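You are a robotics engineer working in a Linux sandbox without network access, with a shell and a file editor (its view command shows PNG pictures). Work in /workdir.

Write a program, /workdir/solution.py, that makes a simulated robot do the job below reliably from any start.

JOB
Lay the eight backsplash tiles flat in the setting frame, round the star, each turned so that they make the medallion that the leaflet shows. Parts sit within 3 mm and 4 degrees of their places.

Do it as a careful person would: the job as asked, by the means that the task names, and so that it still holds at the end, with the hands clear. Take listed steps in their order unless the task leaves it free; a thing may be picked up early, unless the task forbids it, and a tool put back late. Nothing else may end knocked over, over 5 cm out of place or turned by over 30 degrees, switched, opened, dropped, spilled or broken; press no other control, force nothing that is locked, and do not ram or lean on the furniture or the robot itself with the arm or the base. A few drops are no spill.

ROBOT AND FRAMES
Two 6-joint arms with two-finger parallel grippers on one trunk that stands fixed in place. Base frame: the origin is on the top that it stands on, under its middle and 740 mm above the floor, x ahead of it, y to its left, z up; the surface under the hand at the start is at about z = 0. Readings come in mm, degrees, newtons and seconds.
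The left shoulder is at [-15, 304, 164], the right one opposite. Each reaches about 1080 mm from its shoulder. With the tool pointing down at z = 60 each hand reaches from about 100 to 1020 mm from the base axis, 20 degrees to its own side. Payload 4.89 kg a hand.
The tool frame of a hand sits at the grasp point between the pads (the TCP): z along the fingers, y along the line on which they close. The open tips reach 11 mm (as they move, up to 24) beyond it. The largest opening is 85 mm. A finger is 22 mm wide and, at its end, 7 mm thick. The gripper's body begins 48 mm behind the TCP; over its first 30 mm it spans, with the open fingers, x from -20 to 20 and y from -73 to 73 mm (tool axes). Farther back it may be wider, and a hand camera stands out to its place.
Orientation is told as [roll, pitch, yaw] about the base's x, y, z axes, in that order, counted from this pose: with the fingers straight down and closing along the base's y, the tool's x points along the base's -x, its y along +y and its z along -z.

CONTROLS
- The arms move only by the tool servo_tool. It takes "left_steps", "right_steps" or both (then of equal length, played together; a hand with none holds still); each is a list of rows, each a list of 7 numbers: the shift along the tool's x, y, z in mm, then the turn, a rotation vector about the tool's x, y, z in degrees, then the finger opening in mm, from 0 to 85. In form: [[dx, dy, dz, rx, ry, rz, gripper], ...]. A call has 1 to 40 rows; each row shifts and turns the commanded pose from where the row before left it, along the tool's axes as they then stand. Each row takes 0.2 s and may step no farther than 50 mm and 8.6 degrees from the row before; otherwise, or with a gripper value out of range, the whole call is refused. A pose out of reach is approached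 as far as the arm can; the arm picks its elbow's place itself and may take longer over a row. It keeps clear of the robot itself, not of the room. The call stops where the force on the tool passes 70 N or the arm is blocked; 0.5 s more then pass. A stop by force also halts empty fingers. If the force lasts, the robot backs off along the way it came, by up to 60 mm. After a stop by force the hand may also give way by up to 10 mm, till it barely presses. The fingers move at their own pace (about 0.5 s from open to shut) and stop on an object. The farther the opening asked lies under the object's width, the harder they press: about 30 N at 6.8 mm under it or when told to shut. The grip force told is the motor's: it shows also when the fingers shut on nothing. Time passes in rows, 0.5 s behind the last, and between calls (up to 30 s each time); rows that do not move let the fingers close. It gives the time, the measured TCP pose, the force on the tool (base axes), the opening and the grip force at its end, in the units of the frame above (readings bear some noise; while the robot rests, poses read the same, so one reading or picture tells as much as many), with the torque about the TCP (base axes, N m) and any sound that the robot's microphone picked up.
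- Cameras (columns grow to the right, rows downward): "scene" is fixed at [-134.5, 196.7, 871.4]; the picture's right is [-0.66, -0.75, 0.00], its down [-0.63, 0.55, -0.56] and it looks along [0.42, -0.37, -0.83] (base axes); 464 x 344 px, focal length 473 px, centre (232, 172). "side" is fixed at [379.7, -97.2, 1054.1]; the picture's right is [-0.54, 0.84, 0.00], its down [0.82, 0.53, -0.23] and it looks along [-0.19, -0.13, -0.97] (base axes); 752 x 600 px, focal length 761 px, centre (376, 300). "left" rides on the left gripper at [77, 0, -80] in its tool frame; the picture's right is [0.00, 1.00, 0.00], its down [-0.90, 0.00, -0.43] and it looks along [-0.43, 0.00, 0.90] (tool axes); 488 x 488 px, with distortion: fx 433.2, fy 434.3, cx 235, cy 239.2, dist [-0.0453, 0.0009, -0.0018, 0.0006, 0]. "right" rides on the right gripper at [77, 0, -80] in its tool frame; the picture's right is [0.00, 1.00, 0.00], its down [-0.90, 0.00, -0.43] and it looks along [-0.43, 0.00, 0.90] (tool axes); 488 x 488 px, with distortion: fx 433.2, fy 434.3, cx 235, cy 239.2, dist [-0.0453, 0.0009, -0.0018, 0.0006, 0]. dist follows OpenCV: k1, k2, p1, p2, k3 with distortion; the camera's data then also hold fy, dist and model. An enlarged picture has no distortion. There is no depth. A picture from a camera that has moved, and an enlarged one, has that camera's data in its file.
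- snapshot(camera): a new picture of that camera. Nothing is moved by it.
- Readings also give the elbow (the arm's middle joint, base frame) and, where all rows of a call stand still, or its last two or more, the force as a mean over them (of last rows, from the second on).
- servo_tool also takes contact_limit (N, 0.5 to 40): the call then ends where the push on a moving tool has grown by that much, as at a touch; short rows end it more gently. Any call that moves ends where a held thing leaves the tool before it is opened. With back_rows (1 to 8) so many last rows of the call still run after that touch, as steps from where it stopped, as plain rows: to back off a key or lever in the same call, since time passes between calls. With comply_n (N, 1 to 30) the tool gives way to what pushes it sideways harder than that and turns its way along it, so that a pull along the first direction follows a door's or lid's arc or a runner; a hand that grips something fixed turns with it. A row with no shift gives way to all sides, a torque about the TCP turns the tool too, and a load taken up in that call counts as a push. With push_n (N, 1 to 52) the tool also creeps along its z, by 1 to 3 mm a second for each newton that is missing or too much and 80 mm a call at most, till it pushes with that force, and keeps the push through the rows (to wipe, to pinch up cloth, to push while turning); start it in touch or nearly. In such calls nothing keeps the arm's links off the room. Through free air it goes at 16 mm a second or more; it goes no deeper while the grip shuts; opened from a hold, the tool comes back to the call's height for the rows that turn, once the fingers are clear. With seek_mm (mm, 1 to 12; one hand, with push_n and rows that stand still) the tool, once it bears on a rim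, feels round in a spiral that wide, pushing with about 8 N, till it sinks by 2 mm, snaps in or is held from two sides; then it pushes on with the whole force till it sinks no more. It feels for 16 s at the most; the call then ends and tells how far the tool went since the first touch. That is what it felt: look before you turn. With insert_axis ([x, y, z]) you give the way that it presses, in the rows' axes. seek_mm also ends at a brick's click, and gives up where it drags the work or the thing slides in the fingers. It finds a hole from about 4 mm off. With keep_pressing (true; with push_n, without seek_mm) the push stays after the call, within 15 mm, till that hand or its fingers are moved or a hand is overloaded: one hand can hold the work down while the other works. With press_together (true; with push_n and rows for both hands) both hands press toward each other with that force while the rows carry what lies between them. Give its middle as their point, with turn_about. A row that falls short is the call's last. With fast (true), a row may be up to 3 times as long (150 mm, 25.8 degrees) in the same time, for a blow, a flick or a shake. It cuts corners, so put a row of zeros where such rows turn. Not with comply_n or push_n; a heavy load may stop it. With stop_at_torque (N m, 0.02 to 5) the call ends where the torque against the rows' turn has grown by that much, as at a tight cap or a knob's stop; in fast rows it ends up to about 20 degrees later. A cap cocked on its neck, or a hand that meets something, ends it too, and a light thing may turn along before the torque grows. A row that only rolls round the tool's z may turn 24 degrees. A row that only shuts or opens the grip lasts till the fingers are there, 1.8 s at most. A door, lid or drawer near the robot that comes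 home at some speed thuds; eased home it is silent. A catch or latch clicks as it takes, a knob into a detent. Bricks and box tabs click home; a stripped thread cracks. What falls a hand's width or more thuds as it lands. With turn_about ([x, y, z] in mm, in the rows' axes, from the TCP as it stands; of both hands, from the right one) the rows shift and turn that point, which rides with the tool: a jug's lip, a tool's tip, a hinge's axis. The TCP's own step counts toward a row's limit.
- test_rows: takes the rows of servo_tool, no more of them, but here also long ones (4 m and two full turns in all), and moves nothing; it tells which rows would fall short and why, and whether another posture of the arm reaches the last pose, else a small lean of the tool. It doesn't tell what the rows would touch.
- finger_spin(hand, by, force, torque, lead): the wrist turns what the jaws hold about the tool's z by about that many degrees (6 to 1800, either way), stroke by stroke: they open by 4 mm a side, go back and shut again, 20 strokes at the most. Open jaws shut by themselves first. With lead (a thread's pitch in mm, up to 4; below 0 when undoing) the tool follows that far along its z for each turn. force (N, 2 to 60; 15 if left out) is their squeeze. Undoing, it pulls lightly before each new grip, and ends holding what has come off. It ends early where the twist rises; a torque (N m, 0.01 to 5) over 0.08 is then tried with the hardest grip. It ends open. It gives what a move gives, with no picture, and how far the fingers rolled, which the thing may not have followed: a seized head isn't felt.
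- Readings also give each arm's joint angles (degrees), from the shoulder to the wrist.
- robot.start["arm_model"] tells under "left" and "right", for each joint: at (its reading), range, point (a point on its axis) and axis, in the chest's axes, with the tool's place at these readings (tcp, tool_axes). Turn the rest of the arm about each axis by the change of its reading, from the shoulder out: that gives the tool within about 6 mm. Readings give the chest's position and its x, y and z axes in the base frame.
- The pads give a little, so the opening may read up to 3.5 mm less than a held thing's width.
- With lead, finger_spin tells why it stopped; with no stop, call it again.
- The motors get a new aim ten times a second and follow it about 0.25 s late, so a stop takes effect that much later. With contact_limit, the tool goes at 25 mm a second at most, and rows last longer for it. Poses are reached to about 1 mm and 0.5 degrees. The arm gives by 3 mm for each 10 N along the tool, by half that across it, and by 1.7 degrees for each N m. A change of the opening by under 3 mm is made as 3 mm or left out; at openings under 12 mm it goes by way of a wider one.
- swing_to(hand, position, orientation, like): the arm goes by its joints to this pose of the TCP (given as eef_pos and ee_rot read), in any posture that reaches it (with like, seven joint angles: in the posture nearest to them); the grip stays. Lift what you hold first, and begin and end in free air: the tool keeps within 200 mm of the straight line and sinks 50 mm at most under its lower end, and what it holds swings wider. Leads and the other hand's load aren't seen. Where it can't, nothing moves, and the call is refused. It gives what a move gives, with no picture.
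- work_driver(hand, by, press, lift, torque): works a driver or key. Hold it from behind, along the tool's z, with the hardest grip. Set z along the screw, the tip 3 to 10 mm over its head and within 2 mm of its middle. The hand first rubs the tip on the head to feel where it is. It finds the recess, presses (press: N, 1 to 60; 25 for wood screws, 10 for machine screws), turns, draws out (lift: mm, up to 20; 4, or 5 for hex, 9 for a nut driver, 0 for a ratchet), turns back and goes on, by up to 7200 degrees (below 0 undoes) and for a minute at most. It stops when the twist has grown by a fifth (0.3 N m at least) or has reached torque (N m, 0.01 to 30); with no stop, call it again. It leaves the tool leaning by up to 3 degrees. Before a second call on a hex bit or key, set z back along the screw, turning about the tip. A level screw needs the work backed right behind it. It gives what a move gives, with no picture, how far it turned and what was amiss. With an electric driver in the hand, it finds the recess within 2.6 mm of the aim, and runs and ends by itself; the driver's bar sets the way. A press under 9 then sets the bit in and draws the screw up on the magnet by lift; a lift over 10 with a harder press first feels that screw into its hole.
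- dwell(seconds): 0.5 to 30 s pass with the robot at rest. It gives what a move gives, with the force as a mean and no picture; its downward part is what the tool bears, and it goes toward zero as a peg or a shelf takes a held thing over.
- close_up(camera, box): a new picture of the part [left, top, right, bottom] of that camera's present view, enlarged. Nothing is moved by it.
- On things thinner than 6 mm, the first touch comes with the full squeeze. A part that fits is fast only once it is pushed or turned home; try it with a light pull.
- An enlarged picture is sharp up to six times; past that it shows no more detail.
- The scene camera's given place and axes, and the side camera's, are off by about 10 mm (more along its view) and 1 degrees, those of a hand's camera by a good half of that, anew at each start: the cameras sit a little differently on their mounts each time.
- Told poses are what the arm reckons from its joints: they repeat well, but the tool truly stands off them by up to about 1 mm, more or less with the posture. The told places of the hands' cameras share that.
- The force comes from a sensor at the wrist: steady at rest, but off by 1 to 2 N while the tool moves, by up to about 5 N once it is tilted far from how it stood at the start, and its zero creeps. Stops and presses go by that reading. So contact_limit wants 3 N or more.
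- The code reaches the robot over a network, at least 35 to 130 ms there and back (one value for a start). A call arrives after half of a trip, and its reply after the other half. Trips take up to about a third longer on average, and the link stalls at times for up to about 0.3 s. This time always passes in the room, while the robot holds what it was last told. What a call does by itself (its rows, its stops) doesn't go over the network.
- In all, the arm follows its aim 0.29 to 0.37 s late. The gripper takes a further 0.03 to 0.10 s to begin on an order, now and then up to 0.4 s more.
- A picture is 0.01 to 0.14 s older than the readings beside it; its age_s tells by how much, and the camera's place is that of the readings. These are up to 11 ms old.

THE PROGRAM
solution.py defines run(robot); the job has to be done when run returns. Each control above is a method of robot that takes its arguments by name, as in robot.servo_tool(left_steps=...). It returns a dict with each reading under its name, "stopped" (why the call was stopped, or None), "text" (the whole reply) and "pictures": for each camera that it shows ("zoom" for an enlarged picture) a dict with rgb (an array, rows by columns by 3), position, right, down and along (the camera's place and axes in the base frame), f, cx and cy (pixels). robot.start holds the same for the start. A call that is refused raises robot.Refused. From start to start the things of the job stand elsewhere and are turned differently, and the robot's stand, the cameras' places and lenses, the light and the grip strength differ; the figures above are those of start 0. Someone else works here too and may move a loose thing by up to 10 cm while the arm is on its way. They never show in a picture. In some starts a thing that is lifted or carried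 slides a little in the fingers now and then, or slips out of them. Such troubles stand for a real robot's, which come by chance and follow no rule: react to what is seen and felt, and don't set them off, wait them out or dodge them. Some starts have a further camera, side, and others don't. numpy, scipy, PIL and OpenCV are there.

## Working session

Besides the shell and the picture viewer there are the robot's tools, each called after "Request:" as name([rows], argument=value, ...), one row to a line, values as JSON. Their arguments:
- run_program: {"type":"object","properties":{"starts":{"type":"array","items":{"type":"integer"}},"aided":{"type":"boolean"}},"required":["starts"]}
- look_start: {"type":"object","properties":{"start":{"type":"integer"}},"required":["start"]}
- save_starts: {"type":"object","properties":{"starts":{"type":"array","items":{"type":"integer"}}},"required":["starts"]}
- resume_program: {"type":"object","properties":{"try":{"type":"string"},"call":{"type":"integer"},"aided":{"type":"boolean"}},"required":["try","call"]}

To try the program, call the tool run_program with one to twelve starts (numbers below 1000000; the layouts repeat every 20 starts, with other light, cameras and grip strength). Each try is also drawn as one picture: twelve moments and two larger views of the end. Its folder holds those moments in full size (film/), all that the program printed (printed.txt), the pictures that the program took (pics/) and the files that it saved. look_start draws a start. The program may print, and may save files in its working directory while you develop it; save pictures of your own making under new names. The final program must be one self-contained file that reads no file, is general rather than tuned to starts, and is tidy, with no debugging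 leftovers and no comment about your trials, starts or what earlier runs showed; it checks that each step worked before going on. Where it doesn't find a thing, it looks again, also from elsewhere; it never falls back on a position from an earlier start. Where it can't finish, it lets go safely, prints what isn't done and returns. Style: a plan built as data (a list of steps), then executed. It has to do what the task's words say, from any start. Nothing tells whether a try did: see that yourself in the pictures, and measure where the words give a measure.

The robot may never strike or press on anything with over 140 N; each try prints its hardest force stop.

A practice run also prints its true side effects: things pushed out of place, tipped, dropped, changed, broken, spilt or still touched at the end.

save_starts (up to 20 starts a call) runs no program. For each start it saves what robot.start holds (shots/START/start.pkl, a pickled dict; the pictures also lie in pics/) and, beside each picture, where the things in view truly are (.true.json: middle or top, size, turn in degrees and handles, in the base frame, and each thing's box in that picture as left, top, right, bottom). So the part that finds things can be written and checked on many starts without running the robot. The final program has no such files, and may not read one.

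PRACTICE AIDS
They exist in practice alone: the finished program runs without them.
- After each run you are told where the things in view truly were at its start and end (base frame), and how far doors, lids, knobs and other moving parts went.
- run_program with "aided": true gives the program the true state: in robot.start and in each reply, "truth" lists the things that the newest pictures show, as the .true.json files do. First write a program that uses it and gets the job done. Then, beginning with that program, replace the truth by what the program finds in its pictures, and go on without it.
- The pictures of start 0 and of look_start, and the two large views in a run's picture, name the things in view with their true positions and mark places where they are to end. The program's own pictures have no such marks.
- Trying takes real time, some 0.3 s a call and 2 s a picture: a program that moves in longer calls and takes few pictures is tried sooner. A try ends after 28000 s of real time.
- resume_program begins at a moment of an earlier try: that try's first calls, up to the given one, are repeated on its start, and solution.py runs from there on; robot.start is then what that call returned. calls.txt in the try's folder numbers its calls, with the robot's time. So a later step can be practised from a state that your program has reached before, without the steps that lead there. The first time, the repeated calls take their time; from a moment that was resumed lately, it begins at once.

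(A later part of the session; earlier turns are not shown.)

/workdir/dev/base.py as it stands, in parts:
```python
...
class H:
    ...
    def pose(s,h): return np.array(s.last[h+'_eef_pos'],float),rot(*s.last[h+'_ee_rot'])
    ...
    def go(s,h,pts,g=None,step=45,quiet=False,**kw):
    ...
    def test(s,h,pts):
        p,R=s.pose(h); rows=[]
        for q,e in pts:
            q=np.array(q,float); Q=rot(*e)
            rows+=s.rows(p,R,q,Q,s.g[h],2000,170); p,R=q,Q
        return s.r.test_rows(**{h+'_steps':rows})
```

Request:
run_program(starts=[0])

```text
start 0: the program ran to its end; ended at 108 s after 73 calls; force stops 0; side effects: none; picture: runs/004_start0/film.png
truly, at the start (base frame, mm): petal tile middle [135.0, -69.0, 6.0], turned -65.0 degrees; petal tile middle [395.0, -490.0, 6.0], turned 42.0 degrees; petal tile middle [330.0, 73.0, 6.0], turned -34.0 degrees; petal tile middle [368.0, -308.0, 6.0], turned -76.0 degrees; corner tile middle [177.0, -280.0, 6.0], turned -143.0 degrees; corner tile middle [413.0, -17.0, 6.0], turned 180.0 degrees; corner tile middle [152.0, -183.0, 6.0], turned -60.0 degrees; corner tile middle [269.0, -354.0, 6.0], turned -73.0 degrees; leaflet middle [574.0, -126.0, 133.0], turned -89.0 degrees
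truly, at the end (base frame, mm): petal tile middle [135.0, -69.0, 6.0], turned -65.0 degrees; petal tile middle [395.0, -490.0, 6.0], turned 42.0 degrees; petal tile middle [330.0, 73.0, 6.0], turned -34.0 degrees; petal tile middle [368.0, -308.0, 6.0], turned -76.0 degrees; corner tile middle [177.0, -280.0, 6.0], turned -143.0 degrees; corner tile middle [413.0, -17.0, 6.0], turned 180.0 degrees; corner tile middle [152.0, -183.0, 6.0], turned -60.0 degrees; corner tile middle [269.0, -354.0, 6.0], turned -73.0 degrees; leaflet middle [574.0, -126.0, 133.0], turned -89.0 degrees
right -> ((329, -149, 95), (0, 25.4, 0)) | [329.3, -149.1, 96.4] [0.3, 25.4, 0.3] F [2.3, 0.5, 0.9] w 85.2 0.0 q [19.0, 4.5, 0.0, 121.7, 102.1, 81.8, 17.0] None [] t 45.9 1.6
SNAP star taken
right -> ((200, -20, 200), (0, 40, 0)) | [199.3, -18.7, 199.3] [-0.3, 39.4, -0.4] F [2.6, 0.1, 0.4] w 85.2 0.0 q [38.2, 4.2, 0.0, 107.8, 79.2, 66.9, 31.6] None [] t 48.5 2.1
SNAP post taken
right -> ((170, -100, 150), (0, 0, 140)) | [169.9, -100.0, 150.4] [0.1, -0.1, 140.1] F [0.4, 0.4, 0.7] w 85.2 0.0 q [47.6, -19.4, 0.0, 135.5, 116.0, 89.9, -92.4] None [] t 53.4 3.1
SNAP post2 taken
right -> ((250, -100, 200), (0, 0, 0)) | [250.2, -100.0, 199.7] [0.2, 0.4, 0.0] F [-0.3, 0.2, 0.6] w 85.2 0.0 q [37.9, -16.8, 0.0, 126.0, 109.1, 89.6, 37.9] None [] t 57.8 3.0
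TOUCH table 85 [240.5, 51.1, 11.5] [-0.3, 0.1, 1.6] 85.2 stopped in row 21 (right hand): the force on the tool changed by as much as was asked; the commanded pose now lies on the row's line, as far along as the tool got
TOUCH table 70 [240.5, 50.1, 16.8] [0.3, 0.0, 2.0] 70.0 stopped in row 16 (right hand): the force on the tool changed by as much as was asked; the commanded pose now lies on the row's line, as far along as the tool got
TOUCH table 60 [239.8, 51.1, 19.5] [0.6, 0.4, 1.5] 60.0 stopped in row 14 (right hand): the force on the tool changed by as much as was asked; the commanded pose now lies on the row's line, as far along as the tool got
TOUCH table 52 [240.5, 50.5, 21.0] [0.2, 0.4, 1.5] 52.4 stopped in row 13 (right hand): the force on the tool changed by as much as was asked; the commanded pose now lies on the row's line, as far along as the tool got
TOUCH table 0 [240.0, 50.0, 24.4] [0.9, 0.2, 1.2] 0.0 stopped in row 8 (right hand): the force on the tool changed by as much as was asked; the commanded pose now lies on the row's line, as far along as the tool got
TOUCH star 0 [293.4, -149.1, 51.3] [0.9, 0.5, 1.6] 0.0 stopped in row 6 (right hand): the force on the tool changed by as much as was asked; the commanded pose now lies on the row's line, as far along as the tool got
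TOUCH pocket 0 [237.7, -148.6, 39.3] [-0.1, 0.7, 1.2] 0.0 stopped in row 8 (right hand): the force on the tool changed by as much as was asked; the commanded pose now lies on the row's line, as far along as the tool got
TOUCH rib 0 [265.7, -92.0, 44.0] [0.9, 0.4, 1.0] 0.0 stopped in row 3 (right hand): the force on the tool changed by as much as was asked; the commanded pose now lies on the row's line, as far along as the tool got
```

```bash
cd /workdir; head -24 runs/004_start0/printed.txt | cut -c1-150; ls runs/004_start0/pics | grep png | tr '\n' ' '; python3 -c "
import cv2,numpy as np,glob
fs=sorted(glob.glob('runs/004_start0/pics/*.png'))[4:]
ims=[cv2.resize(cv2.imread(f),(366,366),interpolation=cv2.INTER_AREA) for f in fs]
while len(ims)%5: ims.append(ims[0]*0)
cv2.imwrite('pics/z.png',np.vstack([np.hstack(ims[i:i+5]) for i in range(0,len(ims),5)]))
"
```

```text
left -> ((400, 450, 380), (0, 0, 0)) | [399.1, 449.1, 379.5] [-0.3, -0.1, 0.0] F [0.4, -0.5, -0.2] w 85.2 0.0 q [-28.3, -24.0, 0.0, 103.8, 79.8, 89.7,
right -> ((300, -150, 380), (0, 25, 0)) | [299.5, -150.2, 379.6] [-0.1, 24.9, -0.1] F [1.6, 0.9, 0.7] w 85.2 0.0 q [20.4, -8.9, 0.0, 90.8, 58.4, 81.6,
SNAP high taken
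right -> ((294, -149, 200), (0, 0, 0)) | [294.1, -149.2, 200.7] [0.2, 0.1, 0.1] F [-0.1, 0.8, 0.9] w 85.2 0.1 q [27.0, -19.3, 0.0, 127.5, 108.1, 89.8,
SNAP ((294, -149, 200), (0, 0, 0)) taken
   after dwell [293.9, -149.2, 200.7] [0.2, 0.1, 0.1]
right -> ((294, -149, 60), (0, 0, 0)) | [293.8, -149.5, 60.1] [-0.1, 0.0, 0.1] F [0.2, 0.6, 0.5] w 85.2 0.1 q [27.2, -5.0, 0.0, 141.6, 136.6, 90.1, 27
SNAP ((294, -149, 60), (0, 0, 0)) taken
   after dwell [294.2, -149.2, 59.9] [-0.1, -0.1, 0.1]
right -> ((294, -149, 60), (0, 0, 90)) | [293.9, -149.1, 59.6] [0.1, -0.1, 89.9] F [0.3, 0.4, 0.8] w 85.2 0.1 q [27.1, -4.9, 0.0, 141.7, 136.8, 89.9, 
SNAP ((294, -149, 60), (0, 0, 90)) taken
   after dwell [293.9, -149.1, 59.6] [0.1, -0.1, 89.9]
right -> ((294, -149, 60), (0, 0, 170)) | [293.8, -148.8, 59.3] [0.2, -0.2, 169.8] F [0.5, 0.6, 0.8] w 85.2 0.1 q [27.3, -4.8, 0.0, 141.6, 136.6, 90.0
SNAP ((294, -149, 60), (0, 0, 170)) taken
   after dwell [293.8, -148.8, 59.3] [0.2, -0.2, 169.8]
right -> ((294, -149, 160), (0, 0, 170)) | [293.5, -148.8, 160.5] [0.0, 0.1, 170.3] F [-0.1, 0.5, -0.1] w 85.2 0.1 q [27.3, -16.7, 0.0, 132.2, 115.6, 
SNAP ((294, -149, 160), (0, 0, 170)) taken
   after dwell [293.6, -148.8, 160.3] [0.0, 0.0, 170.3]
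right -> ((294, -149, 160), (0, 0, 90)) | [293.5, -148.9, 160.9] [-0.1, 0.0, 89.6] F [0.4, 0.2, 0.2] w 85.2 0.0 q [27.3, -16.8, 0.0, 132.2, 115.5, 90.
SNAP ((294, -149, 160), (0, 0, 90)) taken
   after dwell [293.5, -148.8, 160.9] [-0.1, 0.0, 89.8]
right -> ((294, -149, 160), (0, 0, -90)) | [293.7, -149.0, 160.3] [0.1, -0.2, -90.2] F [0.4, 0.1, 0.5] w 85.2 0.0 q [27.4, -16.6, 0.0, 132.1, 115.5, 9
SNAP ((294, -149, 160), (0, 0, -90)) taken
   after dwell [293.7, -148.9, 160.3] [0.1, -0.2, -90.0]
000_left.png 000_right.png 000_scene.png 000_side.png 004_right.png 006_right.png 009_right.png 013_right.png 017_right.png 020_right.png 024_right.png 028_right.png 031_right.png 035_right.png 036_zoom.png 038_right.png 039_zoom.png 041_right.png 042_zoom.png 045_right.png 048_right.png 
```

View /workdir/pics/z.png

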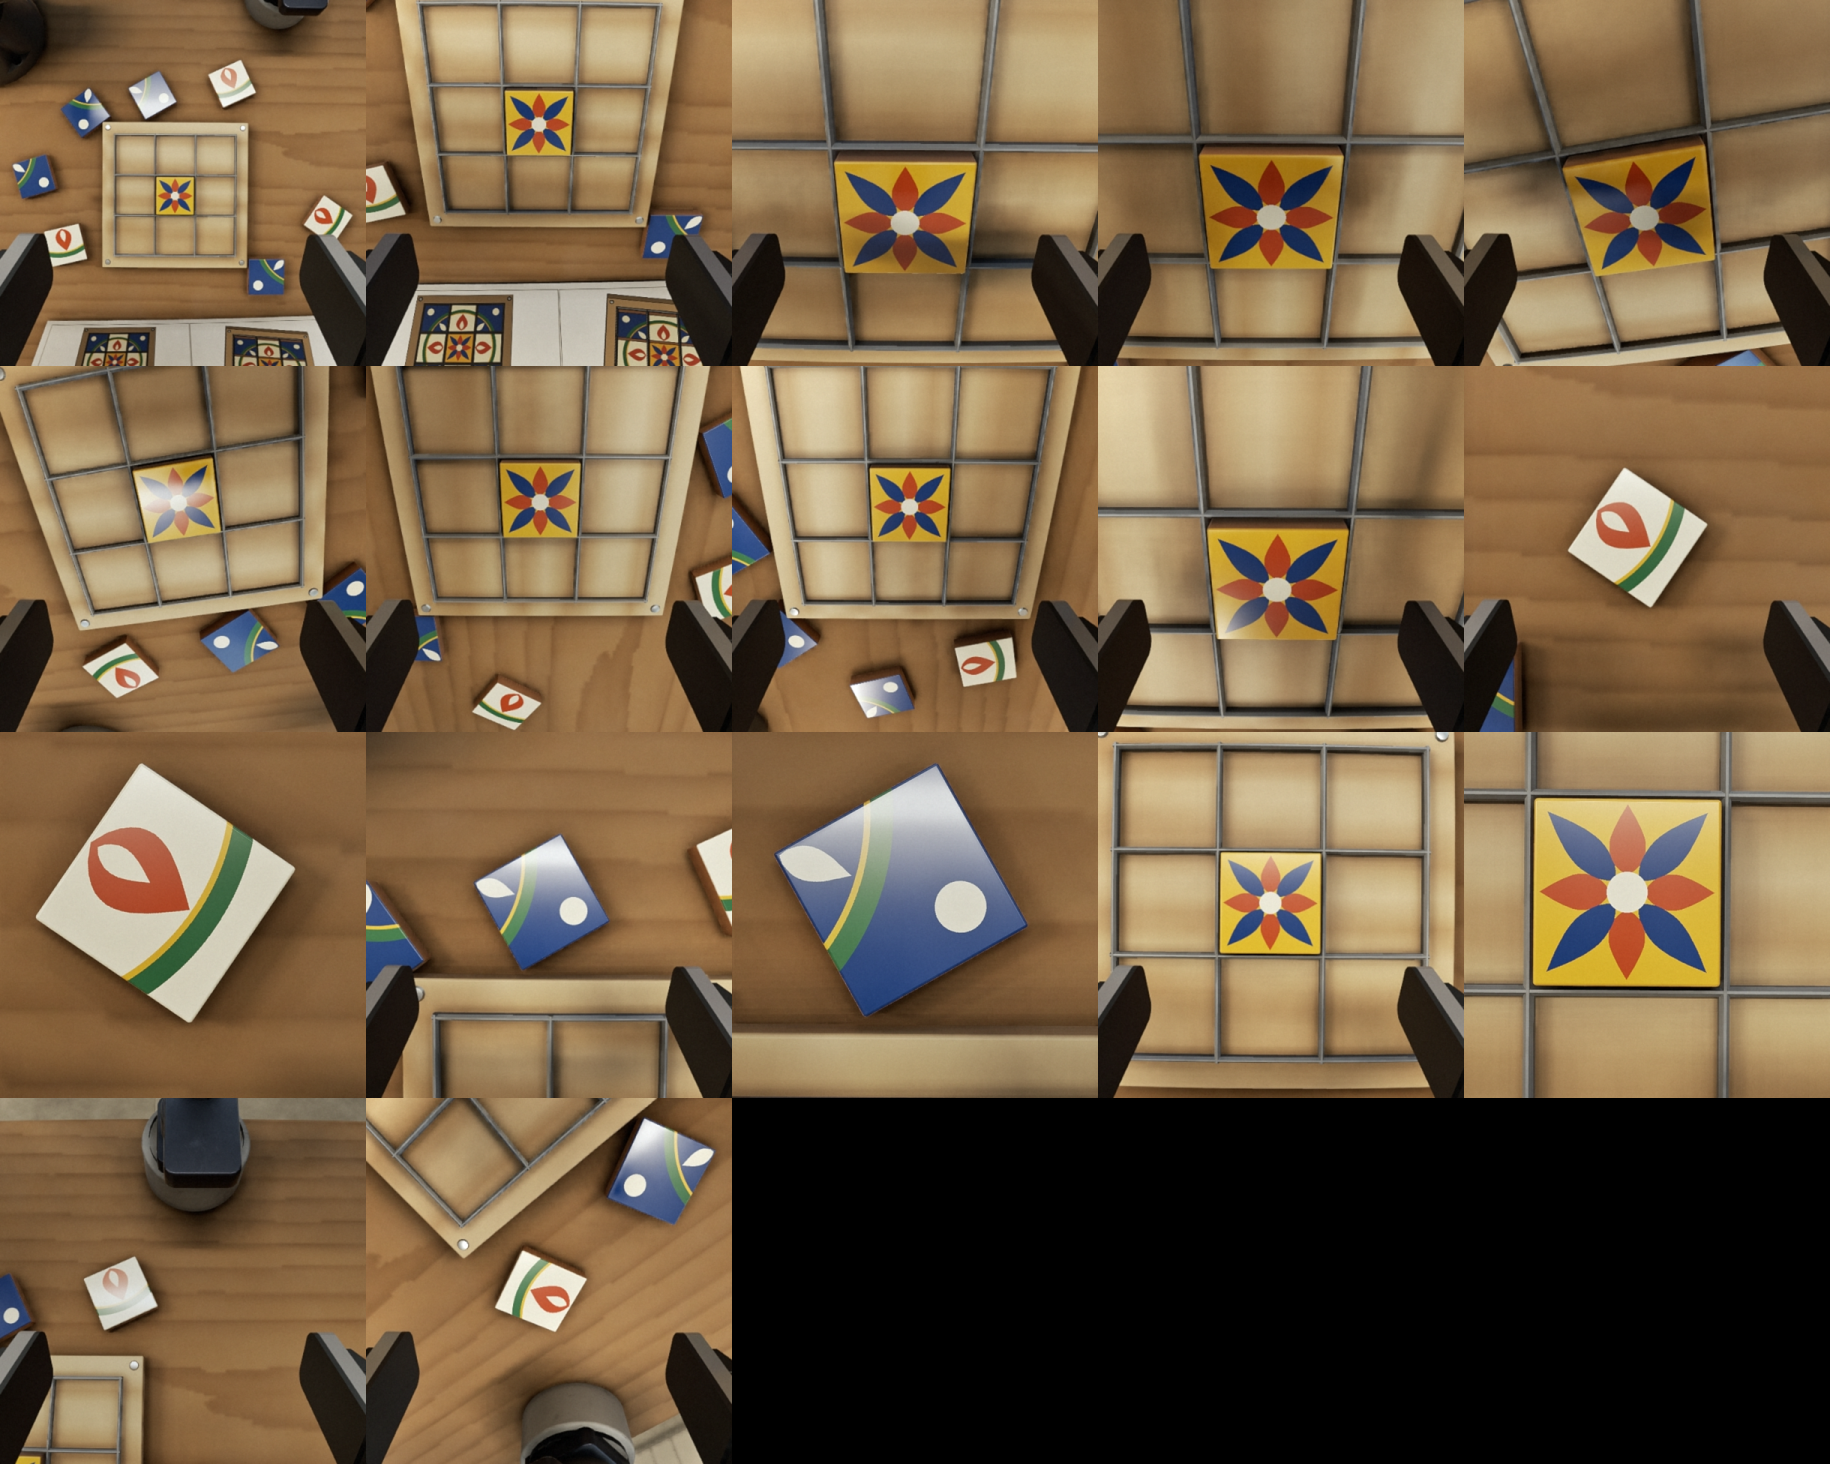

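```bash
cd /workdir; cat > dev/rect.py <<'EOF'
import cv2,numpy as np,json
def load(f):
    d=json.load(open(f+'.json')); d['rgb']=cv2.imread(f+'.png')[...,::-1].copy()
    for k in ('position','right','down','along'): d[k]=np.array(d[k])
    return d
def proj(d,P):
    Q=(P-d['position'])@np.array([d['right'],d['down'],d['along']]).T
    x,y=Q[...,0]/Q[...,2],Q[...,1]/Q[...,2]
    if 'dist' in d:
        k1,k2,p1,p2,k3=d['dist']; r2=x*x+y*y; s=1+r2*(k1+r2*(k2+r2*k3))
        x,y=x*s+2*p1*x*y+p2*(r2+2*x*x),y*s+p1*(r2+2*y*y)+2*p2*x*y
    return np.stack([d['f']*x+d['cx'],d.get('fy',d['f'])*y+d['cy']],-1)
def rect(d,c,yaw,half,res):
    g=np.arange(-half,half,res)+res/2
    u,v=np.meshgrid(g,-g); a=np.radians(yaw)
    P=np.stack([c[0]+u*np.cos(a)-v*np.sin(a),c[1]+u*np.sin(a)+v*np.cos(a),c[2]+0*u],-1)
    m=proj(d,P).astype(np.float32)
    return cv2.remap(d['rgb'],m[...,0],m[...,1],cv2.INTER_CUBIC)
if __name__=='__main__':
    R='runs/004_start0/pics/'
    ims=[rect(load(R+'036_zoom'),(330,73,12),-34,30,.1),rect(load(R+'039_zoom'),(152,-183,12),-60,30,.1),rect(load(R+'042_zoom'),(294,-149,27),0,30,.1)]
    cv2.imwrite('pics/z.png',np.hstack(ims)[...,::-1])
EOF
python3 dev/rect.py
```

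```text
(no output)
```

View /workdir/pics/z.png

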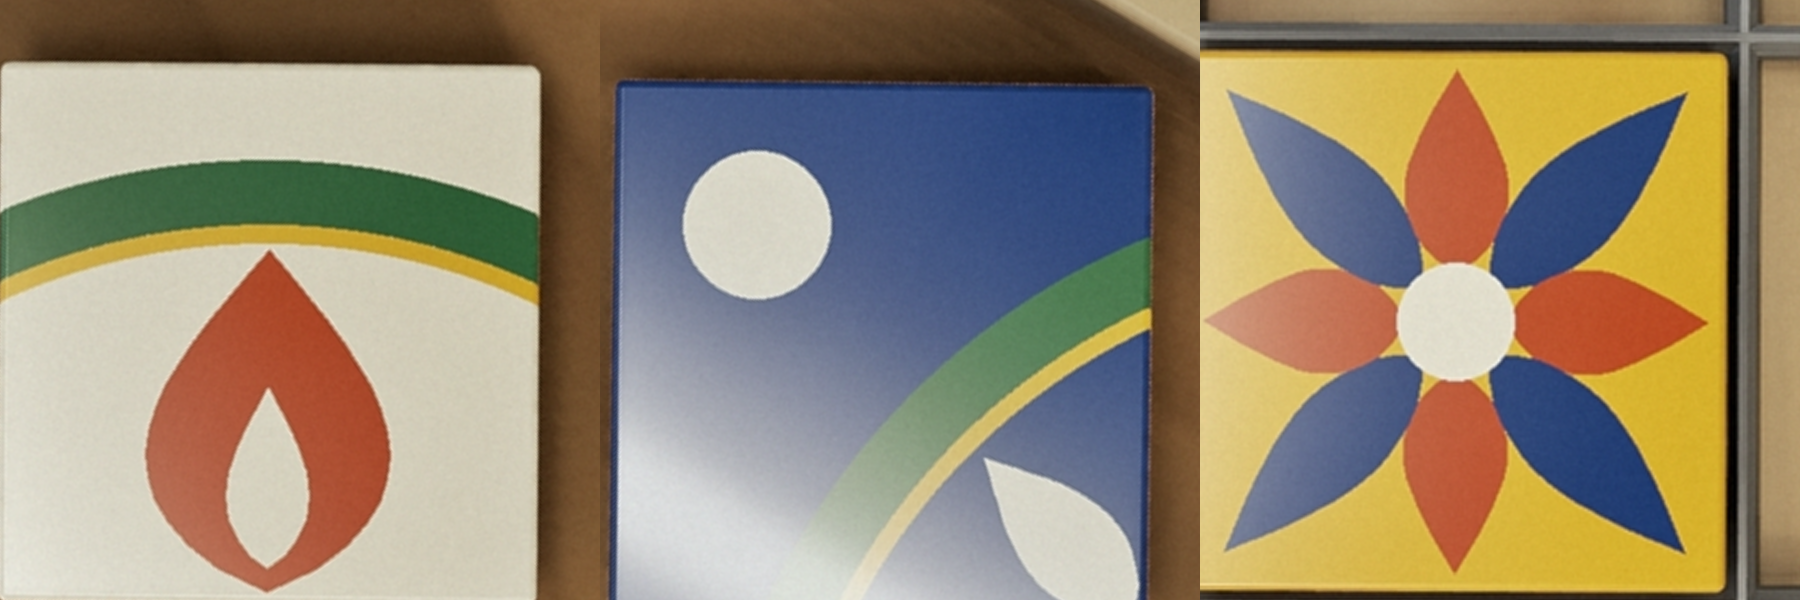

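```bash
cd /workdir; cat > dev/rect2.py <<'EOF'
import sys; sys.path.insert(0,'dev')
from rect import *
from scipy.ndimage import gaussian_filter1d, map_coordinates
R='runs/004_start0/pics/'
out=[]
for name,f,c,yaw,ch in (('petal','036_zoom',(327,70,12),-34,None),('corner','039_zoom',(149,-183,12),-60,None),('star','042_zoom',(290,-151,27),0,None)):
    im=rect(load(R+f),c,yaw,36,.1).astype(np.float32)
    cv2.imwrite(f'pics/r_{name}.png',im[...,::-1])
    g={'petal':im[...,2],'corner':im[...,2]-0.5*im[...,0],'star':im[...,0]}[name]
    g=cv2.GaussianBlur(g,(0,0),1.2)
    lines=[]
    for k in range(4):
        G=np.rot90(g,k); pts=[]
        for col in range(160,560,5):
            d=np.gradient(G[30:150,col]); i=np.argmax(d[1:-1])+1
            o=0.5*(d[i-1]-d[i+1])/(d[i-1]-2*d[i]+d[i+1]); pts.append((col,30+i+o))
        pts=np.array(pts); ok=np.abs(pts[:,1]-np.median(pts[:,1]))<4
        for _ in range(3):
            a=np.polyfit(*pts[ok].T,1); ok=np.abs(np.polyval(a,pts[:,0])-pts[:,1])<1
        P=np.array([[100,np.polyval(a,100)],[600,np.polyval(a,600)]])
        for _ in range(k): P=np.stack([719-P[:,1],P[:,0]],1)
        lines.append(np.cross([*P[0],1],[*P[1],1])); print(name,k,a,ok.sum())
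    C=np.array([np.cross(lines[k-1],lines[k]) for k in range(4)]); C=C[:,:2]/C[:,2:]
    print(C, np.linalg.norm(C-np.roll(C,1,0),axis=1))
    Hm=cv2.getPerspectiveTransform(C.astype(np.float32),np.float32([[39.5,39.5],[559.5,39.5],[559.5,559.5],[39.5,559.5]]))
    o=cv2.warpPerspective(im,Hm,(600,600),flags=cv2.INTER_CUBIC); out.append(o); cv2.imwrite(f'pics/t_{name}.png',o[...,::-1])
cv2.imwrite('pics/z.png',np.hstack(out)[...,::-1])
EOF
python3 dev/rect2.py
```

```text
petal 0 [7.76228931e-03 7.88053254e+01] 80
petal 1 [8.21829226e-03 1.09653736e+02] 78
petal 2 [7.90143325e-03 9.40130968e+01] 80
petal 3 [7.34880783e-03 6.32719764e+01] 70
[[ 67.97276664  79.33294972]
 [608.65979116  83.52991883]
 [604.21739298 624.07995609]
 [ 64.00089384 619.81147148]] [540.49311583 540.70331332 540.56829141 540.23336244]
corner 0 [1.09837335e-02 1.11577128e+02] 80
corner 1 [1.14942613e-02 8.85608509e+01] 75
corner 2 [1.25724137e-02 5.92283625e+01] 41
corner 3 [6.99443417e-03 8.56631768e+01] 35
[[ 89.90484913 112.56461933]
 [629.0772315  118.48674509]
 [622.86945341 658.56304447]
 [ 86.13309803 651.81497296]] [539.2635441  539.20490492 540.11197512 536.77877347]
star 0 [4.36262454e-03 8.94471873e+01] 80
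star 1 [4.51682398e-03 9.07887833e+01] 80
star 2 [5.09840030e-03 8.61022447e+01] 80
star 3 [5.80879489e-03 8.41912771e+01] 80
[[ 87.84599415  89.83042641]
 [627.79482863  92.18602044]
 [625.35468542 632.42031397]
 [ 84.71021227 629.66389203]] [539.8425731  539.95397273 540.23980435 540.65149977][ WARN:0@0.229] global loadsave.cpp:1063 imwrite_ Unsupported depth image for selected encoder is fallbacked to CV_8U.
```

View /workdir/pics/z.png

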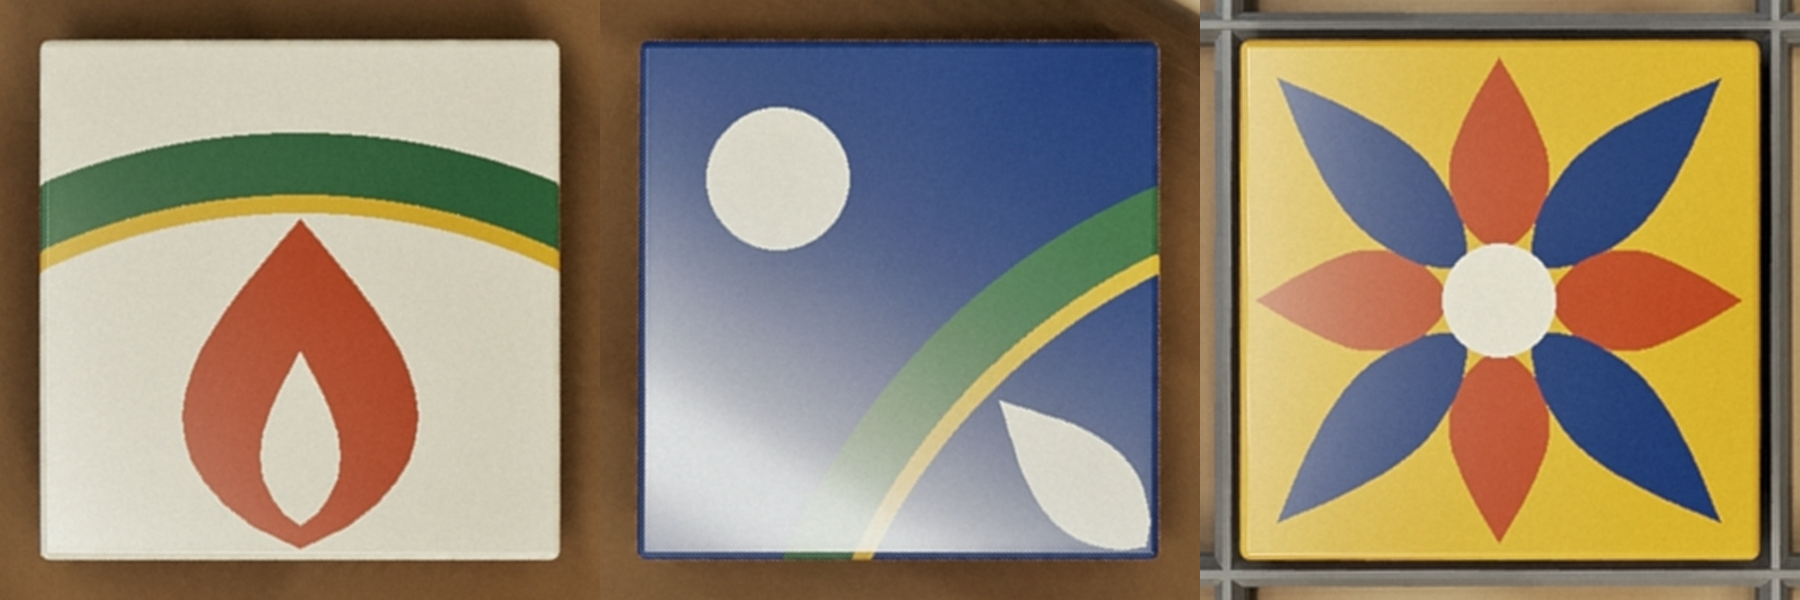

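```bash
cd /workdir; cat > dev/fitshape.py <<'EOF'
import cv2,numpy as np
from scipy.ndimage import map_coordinates,gaussian_filter
from scipy.optimize import least_squares
def img(n): return gaussian_filter(cv2.imread(f'pics/t_{n}.png')[...,::-1].astype(float),(1,1,0))
def edges(im,P,N,L=0.9):
    s=np.arange(-L,L+1e-6,0.02); Q=P[:,None]+s[None,:,None]*N[:,None]
    v=np.stack([map_coordinates(im[...,c],[299.5-Q[...,1]*10,299.5+Q[...,0]*10],order=3) for c in range(3)],-1)
    d=np.linalg.norm(np.gradient(v,axis=1),axis=-1); return P+s[d.argmax(1)][:,None]*N
def drop(im,ang,off,a,b,w,t=np.linspace(.08,.92,30)):
    u=np.array([np.cos(np.radians(ang)),np.sin(np.radians(ang))]); v=np.array([-u[1],u[0]])
    def hw(t,w,e,k): return w*np.abs(np.sin(np.pi*t))**e*(1-k*t)
    x=np.array([a,b,w,0.8,0.5])
    for it in range(4):
        a,b,w,e,k=x; T=np.r_[t,t]; sg=np.r_[np.ones(len(t)),-np.ones(len(t))]
        P=(a+(b-a)*T)[:,None]*u+(sg*hw(T,w,e,k))[:,None]*v
        E=edges(im,P,sg[:,None]*v); U,V=E@u,E@v*sg
        r=least_squares(lambda x:np.r_[V-hw(np.clip((U-x[0])/(x[1]-x[0]),0,1),*x[2:]),0.5*(x[:2]-off)],x,loss='soft_l1',f_scale=0.05); x=r.x
    print(np.round(x,2),'rms',np.round(np.median(np.abs(r.fun)),3),np.abs(r.fun).max().round(2),'asym',np.round(np.median((E@v)[:len(t)]+(E@v)[len(t):])/2,2))
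p,c,s=img('petal'),img('corner'),img('star')
drop(p,90,[-24.9,8.2],-24.9,8.2,15.3); drop(p,90,[-22.6,-5],-22.6,-5,5.2)
drop(c,135,[-35,-14],-35,-14,7)
for a in (0,90,180,270): drop(s,a,[4,24.4],4,24.4,6.5,np.linspace(.35,.92,20))
for a in (45,135,225,315): drop(s,a,[4.5,31.4],4.5,31.4,7.5,np.linspace(.25,.92,20))
def circ(im,c0,r,a0,a1,L=.6):
    A=np.radians(np.linspace(a0,a1,60)); N=np.stack([np.cos(A),np.sin(A)],1); E=edges(im,np.array(c0)+r*N,N,L)
    f=least_squares(lambda x:np.linalg.norm(E-x[:2],axis=1)-x[2],[*c0,r],loss='soft_l1',f_scale=.05); print('circ',f.x.round(2),np.median(np.linalg.norm(E-c0,axis=1)).round(2))
for r in (68.7,62.4,60.7): circ(p,(0,-52),r,69,111); circ(c,(52,-52),r,116,145)
circ(c,(-12.2,12.1),7.1,0,360); circ(s,(0,0),5.7,0,360)
for n,im,pts in (('p',p,[(15,20),(0,13),(0,9.6),(0,0)]),('c',c,[(15,20),(20,5),(23,2),(-12,12)]),('s',s,[(22,10),(15,0),(14,14),(0,0)])):
    print(n,[im[int(300-y*10),int(300+x*10)].round() for x,y in pts])
EOF
python3 dev/fitshape.py
```

```text
[-24.91   7.62  15.77   0.75   0.56] rms 0.039 0.29 asym -0.04
[-22.7   -5.12   5.46   0.8    0.59] rms 0.04 0.12 asym -0.04
[-35.29 -14.19   6.44   0.84   0.56] rms 0.061 0.74 asym 0.07
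[ 3.99 24.33  7.64  0.7   0.7 ] rms 0.06 0.77 asym -0.06
[ 3.98 24.29  7.62  0.68  0.7 ] rms 0.082 0.82 asym 0.08
[ 3.99 24.34  7.38  0.73  0.64] rms 0.043 0.7 asym 0.05
[ 3.99 24.33  7.54  0.67  0.68] rms 0.081 0.78 asym -0.08
[ 4.5  31.36  6.42  0.83  0.6 ] rms 0.021 0.1 asym 0.02
[ 4.5  31.39  6.34  0.82  0.57] rms 0.079 0.12 asym 0.08
[ 4.52 31.42  6.3   0.82  0.56] rms 0.021 0.06 asym -0.02
[ 4.5  31.4   6.38  0.83  0.59] rms 0.101 0.16 asym -0.11
circ [ 2.000e-02 -5.233e+01  6.904e+01] 68.72
circ [ 52.27 -52.55  69.28] 68.68
circ [  0.08 -52.4   62.91] 62.52
circ [ 52.39 -52.53  63.07] 62.42
circ [ 5.000e-02 -5.245e+01  6.113e+01] 60.69
circ [ 52.3  -52.65  61.26] 60.56
circ [-12.19  12.12   7.14] 7.14
circ [-0.08 -0.06  5.71] 5.7
p [array([209., 203., 184.]), array([54., 97., 59.]), array([203., 166.,  50.]), array([171.,  72.,  43.])]
c [array([ 42.,  69., 122.]), array([ 79., 123.,  82.]), array([216., 188.,  73.]), array([214., 213., 197.])]
s [array([216., 179.,  50.]), array([187.,  75.,  37.]), array([ 45.,  69., 120.]), array([225., 222., 204.])]
```

```bash
cd /workdir; python3 - <<'EOF'
import json,pickle
A={}
for s in range(20):
    T={}
    for c in ('scene','side','left','right'):
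        for t in json.load(open(f'shots/{s}/pics/000_{c}.true.json'))['things']:
            T[(t['name'],tuple(t['centre']))]=(t['name'][0],*t['centre'][:2],t['yaw'])
    A[s]=list(T.values())
json.dump(A,open('dev/truth.json','w'))
import numpy as np
hard=[(s,)+t for s in A for t in A[s] if t[0]!='l' and (np.hypot(t[1]-60,abs(t[2])-420)<270 or np.hypot(t[1],t[2])<175)]
print(len(hard))
src=open('dev/base.py').read()+f"\nHARD={hard}\n"+'''
def at(hand,az,u,z):
    s=1 if hand=='left' else -1; a=np.radians(az*s)
    U=np.array([np.cos(a),np.sin(a)]); N=np.array([U[1],-U[0]])*s
    p=np.array([60,420*s])+u*U+134*N
    return ((p[0],p[1],z),(0,0,az*s))
def run(robot):
    h=H(robot)
    for hand in ('left','right'):
        p,_=h.pose(hand); h.go(hand,[((p[0],p[1],380),(0,0,0))])
    h.go('right',[at('right',a,450,380) for a in (30,60,90,120,150,165)])
    robot.snapshot(camera='right'); robot.snapshot(camera='scene'); robot.snapshot(camera='side')
    for hand,other in (('left','right'),('right','left')):
        h.go(hand,[((280,-80,380),(0,0,0)),((280,-80,120),(0,0,0))],g=68)
        for s,k,x,y,yaw in HARD:
            if (y>0)==(hand=='left') and np.hypot(x-60,abs(y)-420)<160: continue
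            res=[]
            az=np.degrees(np.arctan2(y-(420 if hand=='left' else -420),x-60))
            for i in range(4):
                w=az+(yaw+90*i-az+180)%360-180
                if abs(w-az)>135: continue
                t=h.test(hand,[((280,-80,120),(0,0,w/2)),((max(x,230),y if (y>0)!=(hand=='left') or abs(y)<150 else 150*np.sign(y),120),(0,0,w)),((x,y,70),(0,0,w)),((x,y,28),(0,0,w))])['text']
                res.append((round(w),t))
            print('RES',json.dumps([hand,s,x,y,res]))
        if hand=='left':
            h.go('left',[((280,-80,380),(0,0,0))]+[at('left',a,450,380) for a in (0,30,60,90,120,150,165)])
            robot.snapshot(camera='left'); robot.snapshot(camera='scene'); robot.snapshot(camera='side')
            h.go('right',[at('right',a,450,380) for a in (150,120,90,60,30,0)])
import json
'''
open('solution.py','w').write(src)
EOF
```

```text
79
```

Request:
run_program(starts=[18])

```text
start 18: the program ran to its end; ended at 74 s after 464 calls; force stops 0; side effects: none; picture: runs/005_start18/film.png
truly, at the start (base frame, mm): petal tile middle [89.0, -25.0, 6.0], turned -93.0 degrees; petal tile middle [118.0, -121.0, 6.0], turned 111.0 degrees; petal tile middle [350.0, 250.0, 6.0], turned -103.0 degrees; petal tile middle [92.0, -306.0, 6.0], turned 44.0 degrees; corner tile middle [276.0, -302.0, 6.0], turned 6.0 degrees; corner tile middle [410.0, 61.0, 6.0], turned 64.0 degrees; corner tile middle [193.0, 44.0, 6.0], turned 159.0 degrees; corner tile middle [298.0, -526.0, 6.0], turned -130.0 degrees; leaflet middle [553.0, -240.0, 133.0], turned -74.0 degrees
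truly, at the end (base frame, mm): petal tile middle [89.0, -25.0, 6.0], turned -93.0 degrees; petal tile middle [118.0, -121.0, 6.0], turned 111.0 degrees; petal tile middle [350.0, 250.0, 6.0], turned -103.0 degrees; petal tile middle [92.0, -306.0, 6.0], turned 44.0 degrees; corner tile middle [276.0, -302.0, 6.0], turned 6.0 degrees; corner tile middle [410.0, 61.0, 6.0], turned 64.0 degrees; corner tile middle [193.0, 44.0, 6.0], turned 159.0 degrees; corner tile middle [298.0, -526.0, 6.0], turned -130.0 degrees; leaflet middle [553.0, -240.0, 133.0], turned -74.0 degrees
 is in reach"]]]
RES ["right", 19, 245.0, -374.0, [[-89, "right hand would fall short: row 3, 4 (row 3: the arm would meet the robot's body; short by 50.0 mm and 0.0 degrees; another posture of the arm reaches the last pose)"], [1, "right hand would fall short: row 3, 4 (row 3: the arm would meet the robot's body; short by 83.0 mm and 0.0 degrees; no clear posture reaches the last pose from here; it does with the tool turned by [-15.0, 0.0, 0.0] degrees about the base axes)"], [91, "right hand would fall short: row 3, 4 (row 3: the arm would meet the robot's body; short by 50.0 mm and 0.0 degrees; another posture of the arm reaches the last pose)"]]]
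RES ["right", 19, 270.0, 300.0, [[2, "every row is in reach"], [92, "every row is in reach"], [182, "every row is in reach"]]]
RES ["right", 19, 58.0, -186.0, [[13, "right hand would fall short: row 4 (row 4: the arm would meet the robot's body; short by 17.0 mm and 0.0 degrees; no clear posture reaches the last pose from here; it does with the tool turned by [-15.0, -3.0, 0.0] degrees about the base axes)"], [103, "right hand would fall short: row 4 (row 4: the arm would meet the robot's body; short by 17.0 mm and 0.0 degrees; no clear posture reaches the last pose from here; it does with the tool turned by [-8.0, -13.0, 0.0] degrees about the base axes)"], [193, "right hand would fall short: row 4 (row 4: the arm would meet the robot's body; short by 17.0 mm and 0.0 degrees; no clear posture reaches the last pose from here; it does with the tool turned by [13.0, -8.0, 0.0] degrees about the base axes)"]]]
RES ["right", 19, 211.0, -243.0, [[51, "right hand would fall short: row 4 (row 4: the arm would meet the robot's body; short by 18.0 mm and 0.0 degrees; no clear posture reaches the last pose from here; it does with the tool turned by [-15.0, -2.0, 0.0] degrees about the base axes)"], [141, "right hand would fall short: row 4 (row 4: the arm would meet the robot's body; short by 18.0 mm and 0.0 degrees; no clear posture reaches the last pose from here; it does with the tool turned by [2.0, -15.0, 0.0] degrees about the base axes)"], [-39, "right hand would fall short: row 4 (row 4: the arm would meet the robot's body; short by 18.0 mm and 0.0 degrees; no clear posture reaches the last pose from here; it does with the tool turned by [-12.0, 9.0, 0.0] degrees about the base axes)"]]]
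RES ["right", 19, 135.0, 92.0, [[189, "every row is in reach"], [9, "every row is in reach"], [99, "every row is in reach"]]]
```

```bash
cd /workdir; grep -v ^RES runs/005_start18/printed.txt | cut -c1-220; cat > dev/reachsum.py <<'EOF'
import json,re,sys,numpy as np
D={}
for l in open(sys.argv[1]):
    if l.startswith('RES'):
        h,s,x,y,res=json.loads(l[4:])
        def c(t):
            if 'every' in t: return 'ok'
            m=re.search(r'row (\d)[^(]*\(row \d: ([^;]*); short by ([\d.]+)',t)
            return f"r{m[1]}{'B' if 'body' in m[2] else 'J' if 'joint' in m[2] else 'R'}{float(m[3]):.0f}"+('P' if 'another posture' in t else '')+('T' if 'it does with' in t else '') if m else t
        D.setdefault((s,x,y),{})[h]=[(w,c(t)) for w,t in res]
n=0
for (s,x,y),d in D.items():
    ok={h:sum(c=='ok' for w,c in d.get(h,[])) for h in ('left','right')}
    if max(ok.values())>=3: n+=1; continue
    print(s,(x,y),'r0=%.0f rb=%.0f'%(np.hypot(x,y),np.hypot(x-60,abs(y)-420)),' | '.join(h[0]+': '+' '.join(f'{w}:{c}' for w,c in d[h]) for h in d))
print(n,'easy')
EOF
python3 dev/reachsum.py runs/005_start18/printed.txt; python3 -c "
import cv2,numpy as np,glob
fs=sorted(glob.glob('runs/005_start18/pics/*.png'))[4:]
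ims=[cv2.resize(cv2.imread(f),(560,440),interpolation=cv2.INTER_AREA) for f in fs]
cv2.imwrite('pics/z.png',np.vstack([np.hstack(ims[i:i+3]) for i in range(0,len(ims),3)]))
"
```

```text
left -> ((np.float64(544.4), np.float64(137.3), 380), (0, 0, 0)) | [544.2, 137.1, 380.0] [-0.1, -0.2, 0.0] F [-0.8, -0.5, 0.3] w 85.2 0.0 q [16.5, 7.2, 0.0, 77.5, 84.9, 90.0, 16.5] None [] t 1.1 0.9
right -> ((np.float64(624.0), np.float64(-343.8), 380), (0, 0, 0)) | [623.4, -343.8, 379.9] [0.0, 0.0, 0.0] F [0.3, -0.2, -0.5] w 85.2 0.1 q [-5.9, 8.4, 0.0, 76.1, 84.5, 90.0, -6.0] None [] t 2.3 0.8
right -> ((np.float64(-339.98486978634287), np.float64(-665.9026310188696), 380), (0, 0, -165)) | [-339.7, -665.6, 379.8] [-0.1, -0.1, -165.1] F [0.4, -0.8, -0.5] w 85.2 0.2 q [-164.9, -5.5, 0.0, 90.5, 85.0, 90.1, 0.2] N
left -> ((280, -80, 120), (0, 0, 0)) | [279.4, -80.6, 120.6] [0.0, 0.0, 0.0] F [-0.5, -0.6, 0.5] w 68.4 0.1 q [52.1, 13.8, 0.0, 109.3, 123.1, 90.0, 52.2] None [] t 13.4 2.6
left -> ((np.float64(-339.98486978634287), np.float64(665.9026310188696), 380), (0, 0, 165)) | [-339.2, 665.1, 380.1] [-0.1, 0.1, 164.9] F [-0.8, 0.2, 0.4] w 68.4 0.1 q [-165.1, -5.6, 0.0, 90.4, 84.7, 89.9, -0.3] None []
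right -> ((np.float64(510.0), np.float64(-286.0), 380), (0, 0, 0)) | [508.9, -285.7, 381.7] [-0.3, -0.4, 0.1] F [0.1, -0.1, -0.4] w 85.2 0.1 q [0.2, -5.8, 0.0, 90.5, 85.1, 90.3, 0.1] None [] t 52.2 4.5
right -> ((280, -80, 120), (0, 0, 0)) | [278.5, -79.0, 121.7] [0.1, 0.2, 0.1] F [-0.3, 0.3, 0.2] w 68.0 0.1 q [37.9, -5.4, 0.0, 130.1, 124.7, 89.8, 37.9] None [] t 55.5 2.6
1 (267.0, -519.0) r0=584 rb=229 l: 54:r2B63T -126:r2B63T -36:r2B63T | r: 54:r3B111T -126:r3B111T -36:r3B176T
2 (202.0, -424.0) r0=470 rb=142 l: -143:r4B32T -53:r3B10 37:r3R54T
5 (185.0, -303.0) r0=355 rb=171 l: -144:ok -54:ok 36:r3R4T | r: -54:r3B38T 36:r3B54T 126:r3B38T
7 (176.0, -301.0) r0=349 rb=166 l: -47:r4B20T 43:r3R12T -137:ok | r: -47:r3B37T 43:r3B50T 133:r3B37T
8 (201.0, -351.0) r0=404 rb=157 l: -165:ok -75:r4B20T 15:r3R34T
9 (230.0, -442.0) r0=498 rb=171 l: -150:r3B13T -60:r3B13T 30:r2R13T | r: -60:r3B119T 30:r3B116T 120:r3B111T
10 (209.0, -433.0) r0=481 rb=150 l: -207:r3B12T -117:r3B12T -27:r3R41T
10 (94.0, -279.0) r0=294 rb=145 l: -203:r3R9T -113:ok -23:r3R9T
11 (261.0, -515.0) r0=577 rb=222 l: -82:r2R59T 8:r2R59T -172:r2B59T | r: -82:r3B98T 8:r4B29T 98:r4B29T
13 (213.0, -400.0) r0=453 rb=154 l: -169:ok -79:r4B22T 11:r3R52T
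14 (175.0, -342.0) r0=384 rb=139 l: -169:ok -79:r3B14 11:r3R40T
15 (188.0, -470.0) r0=506 rb=137 l: -75:r2B26 15:r2B26 -165:r2B26T
17 (267.0, -547.0) r0=609 rb=243 l: -148:r2R91 -58:r2R91 32:r2R91 | r: -148:r3B131T -58:r3B172T 32:r3B133T
18 (89.0, -25.0) r0=92 rb=396 l: -93:r4B39 -3:r3B6T -183:ok | r: -3:r3B6T 87:r4B38 177:ok
18 (92.0, -306.0) r0=320 rb=118 l: 44:r3R96 -136:r3R38 -46:r3B66
64 easy
```

View /workdir/pics/z.png

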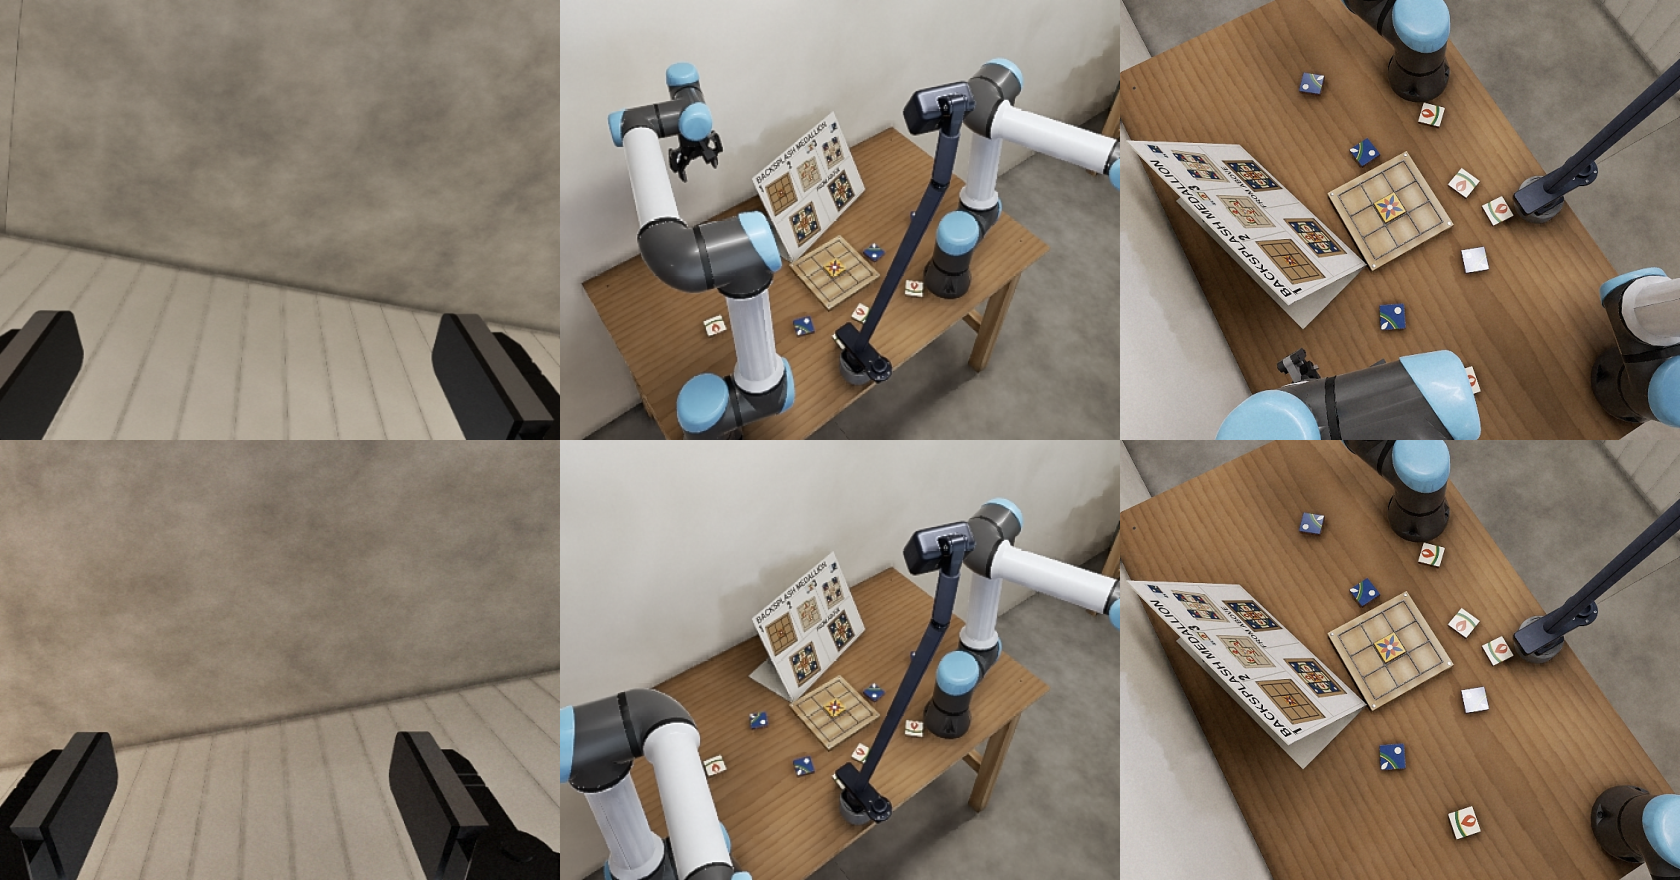

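```bash
cd /workdir; cat >> dev/fitshape.py <<'EOF'
print('--- power form')
def drop2(im,ang,a,b,w,t=np.linspace(.06,.94,30)):
    u=np.array([np.cos(np.radians(ang)),np.sin(np.radians(ang))]); v=np.array([-u[1],u[0]])
    hw=lambda t,w,e: w*np.sin(np.pi*t**e)
    x=np.array([a,b,w,0.75])
    for it in range(4):
        a,b,w,e=x; T=np.r_[t,t]; sg=np.r_[np.ones(len(t)),-np.ones(len(t))]
        P=(a+(b-a)*T)[:,None]*u+(sg*hw(T,w,e))[:,None]*v
        E=edges(im,P,sg[:,None]*v); U,V=E@u,E@v*sg
        r=least_squares(lambda x:V-hw(np.clip((U-x[0])/(x[1]-x[0]),0,1),*x[2:]),x,loss='soft_l1',f_scale=0.05); x=r.x
    print(np.round(x,2),'rms',np.round(np.median(np.abs(r.fun)),3),np.abs(r.fun).max().round(2))
drop2(p,90,-24.9,8.2,11.7); drop2(p,90,-22.6,-5,4); drop2(c,135,-35,-14,4.8)
for a in (0,90): drop2(s,a,4,24.4,5,np.linspace(.35,.92,20))
for a in (45,135): drop2(s,a,4.5,31.4,4.6,np.linspace(.25,.92,20))
EOF
python3 dev/fitshape.py | sed -n '/power/,$p'
```

```text
--- power form
[-24.86   8.16  11.78   0.75] rms 0.038 0.24
[-22.65  -5.15   3.99   0.76] rms 0.039 0.1
[-35.25 -14.27   4.77   0.79] rms 0.063 0.88
[-2.85 24.07  5.25  1.05] rms 0.09 1.05
[-41.42  23.63   5.59   2.66] rms 0.428 1.19
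[ 6.13 31.37  4.69  0.69] rms 0.023 0.11
[ 5.48 31.55  4.7   0.72] rms 0.077 0.12/workdir/dev/fitshape.py:34: RuntimeWarning: divide by zero encountered in power
  hw=lambda t,w,e: w*np.sin(np.pi*t**e)
/workdir/dev/fitshape.py:34: RuntimeWarning: invalid value encountered in sin
  hw=lambda t,w,e: w*np.sin(np.pi*t**e)
```

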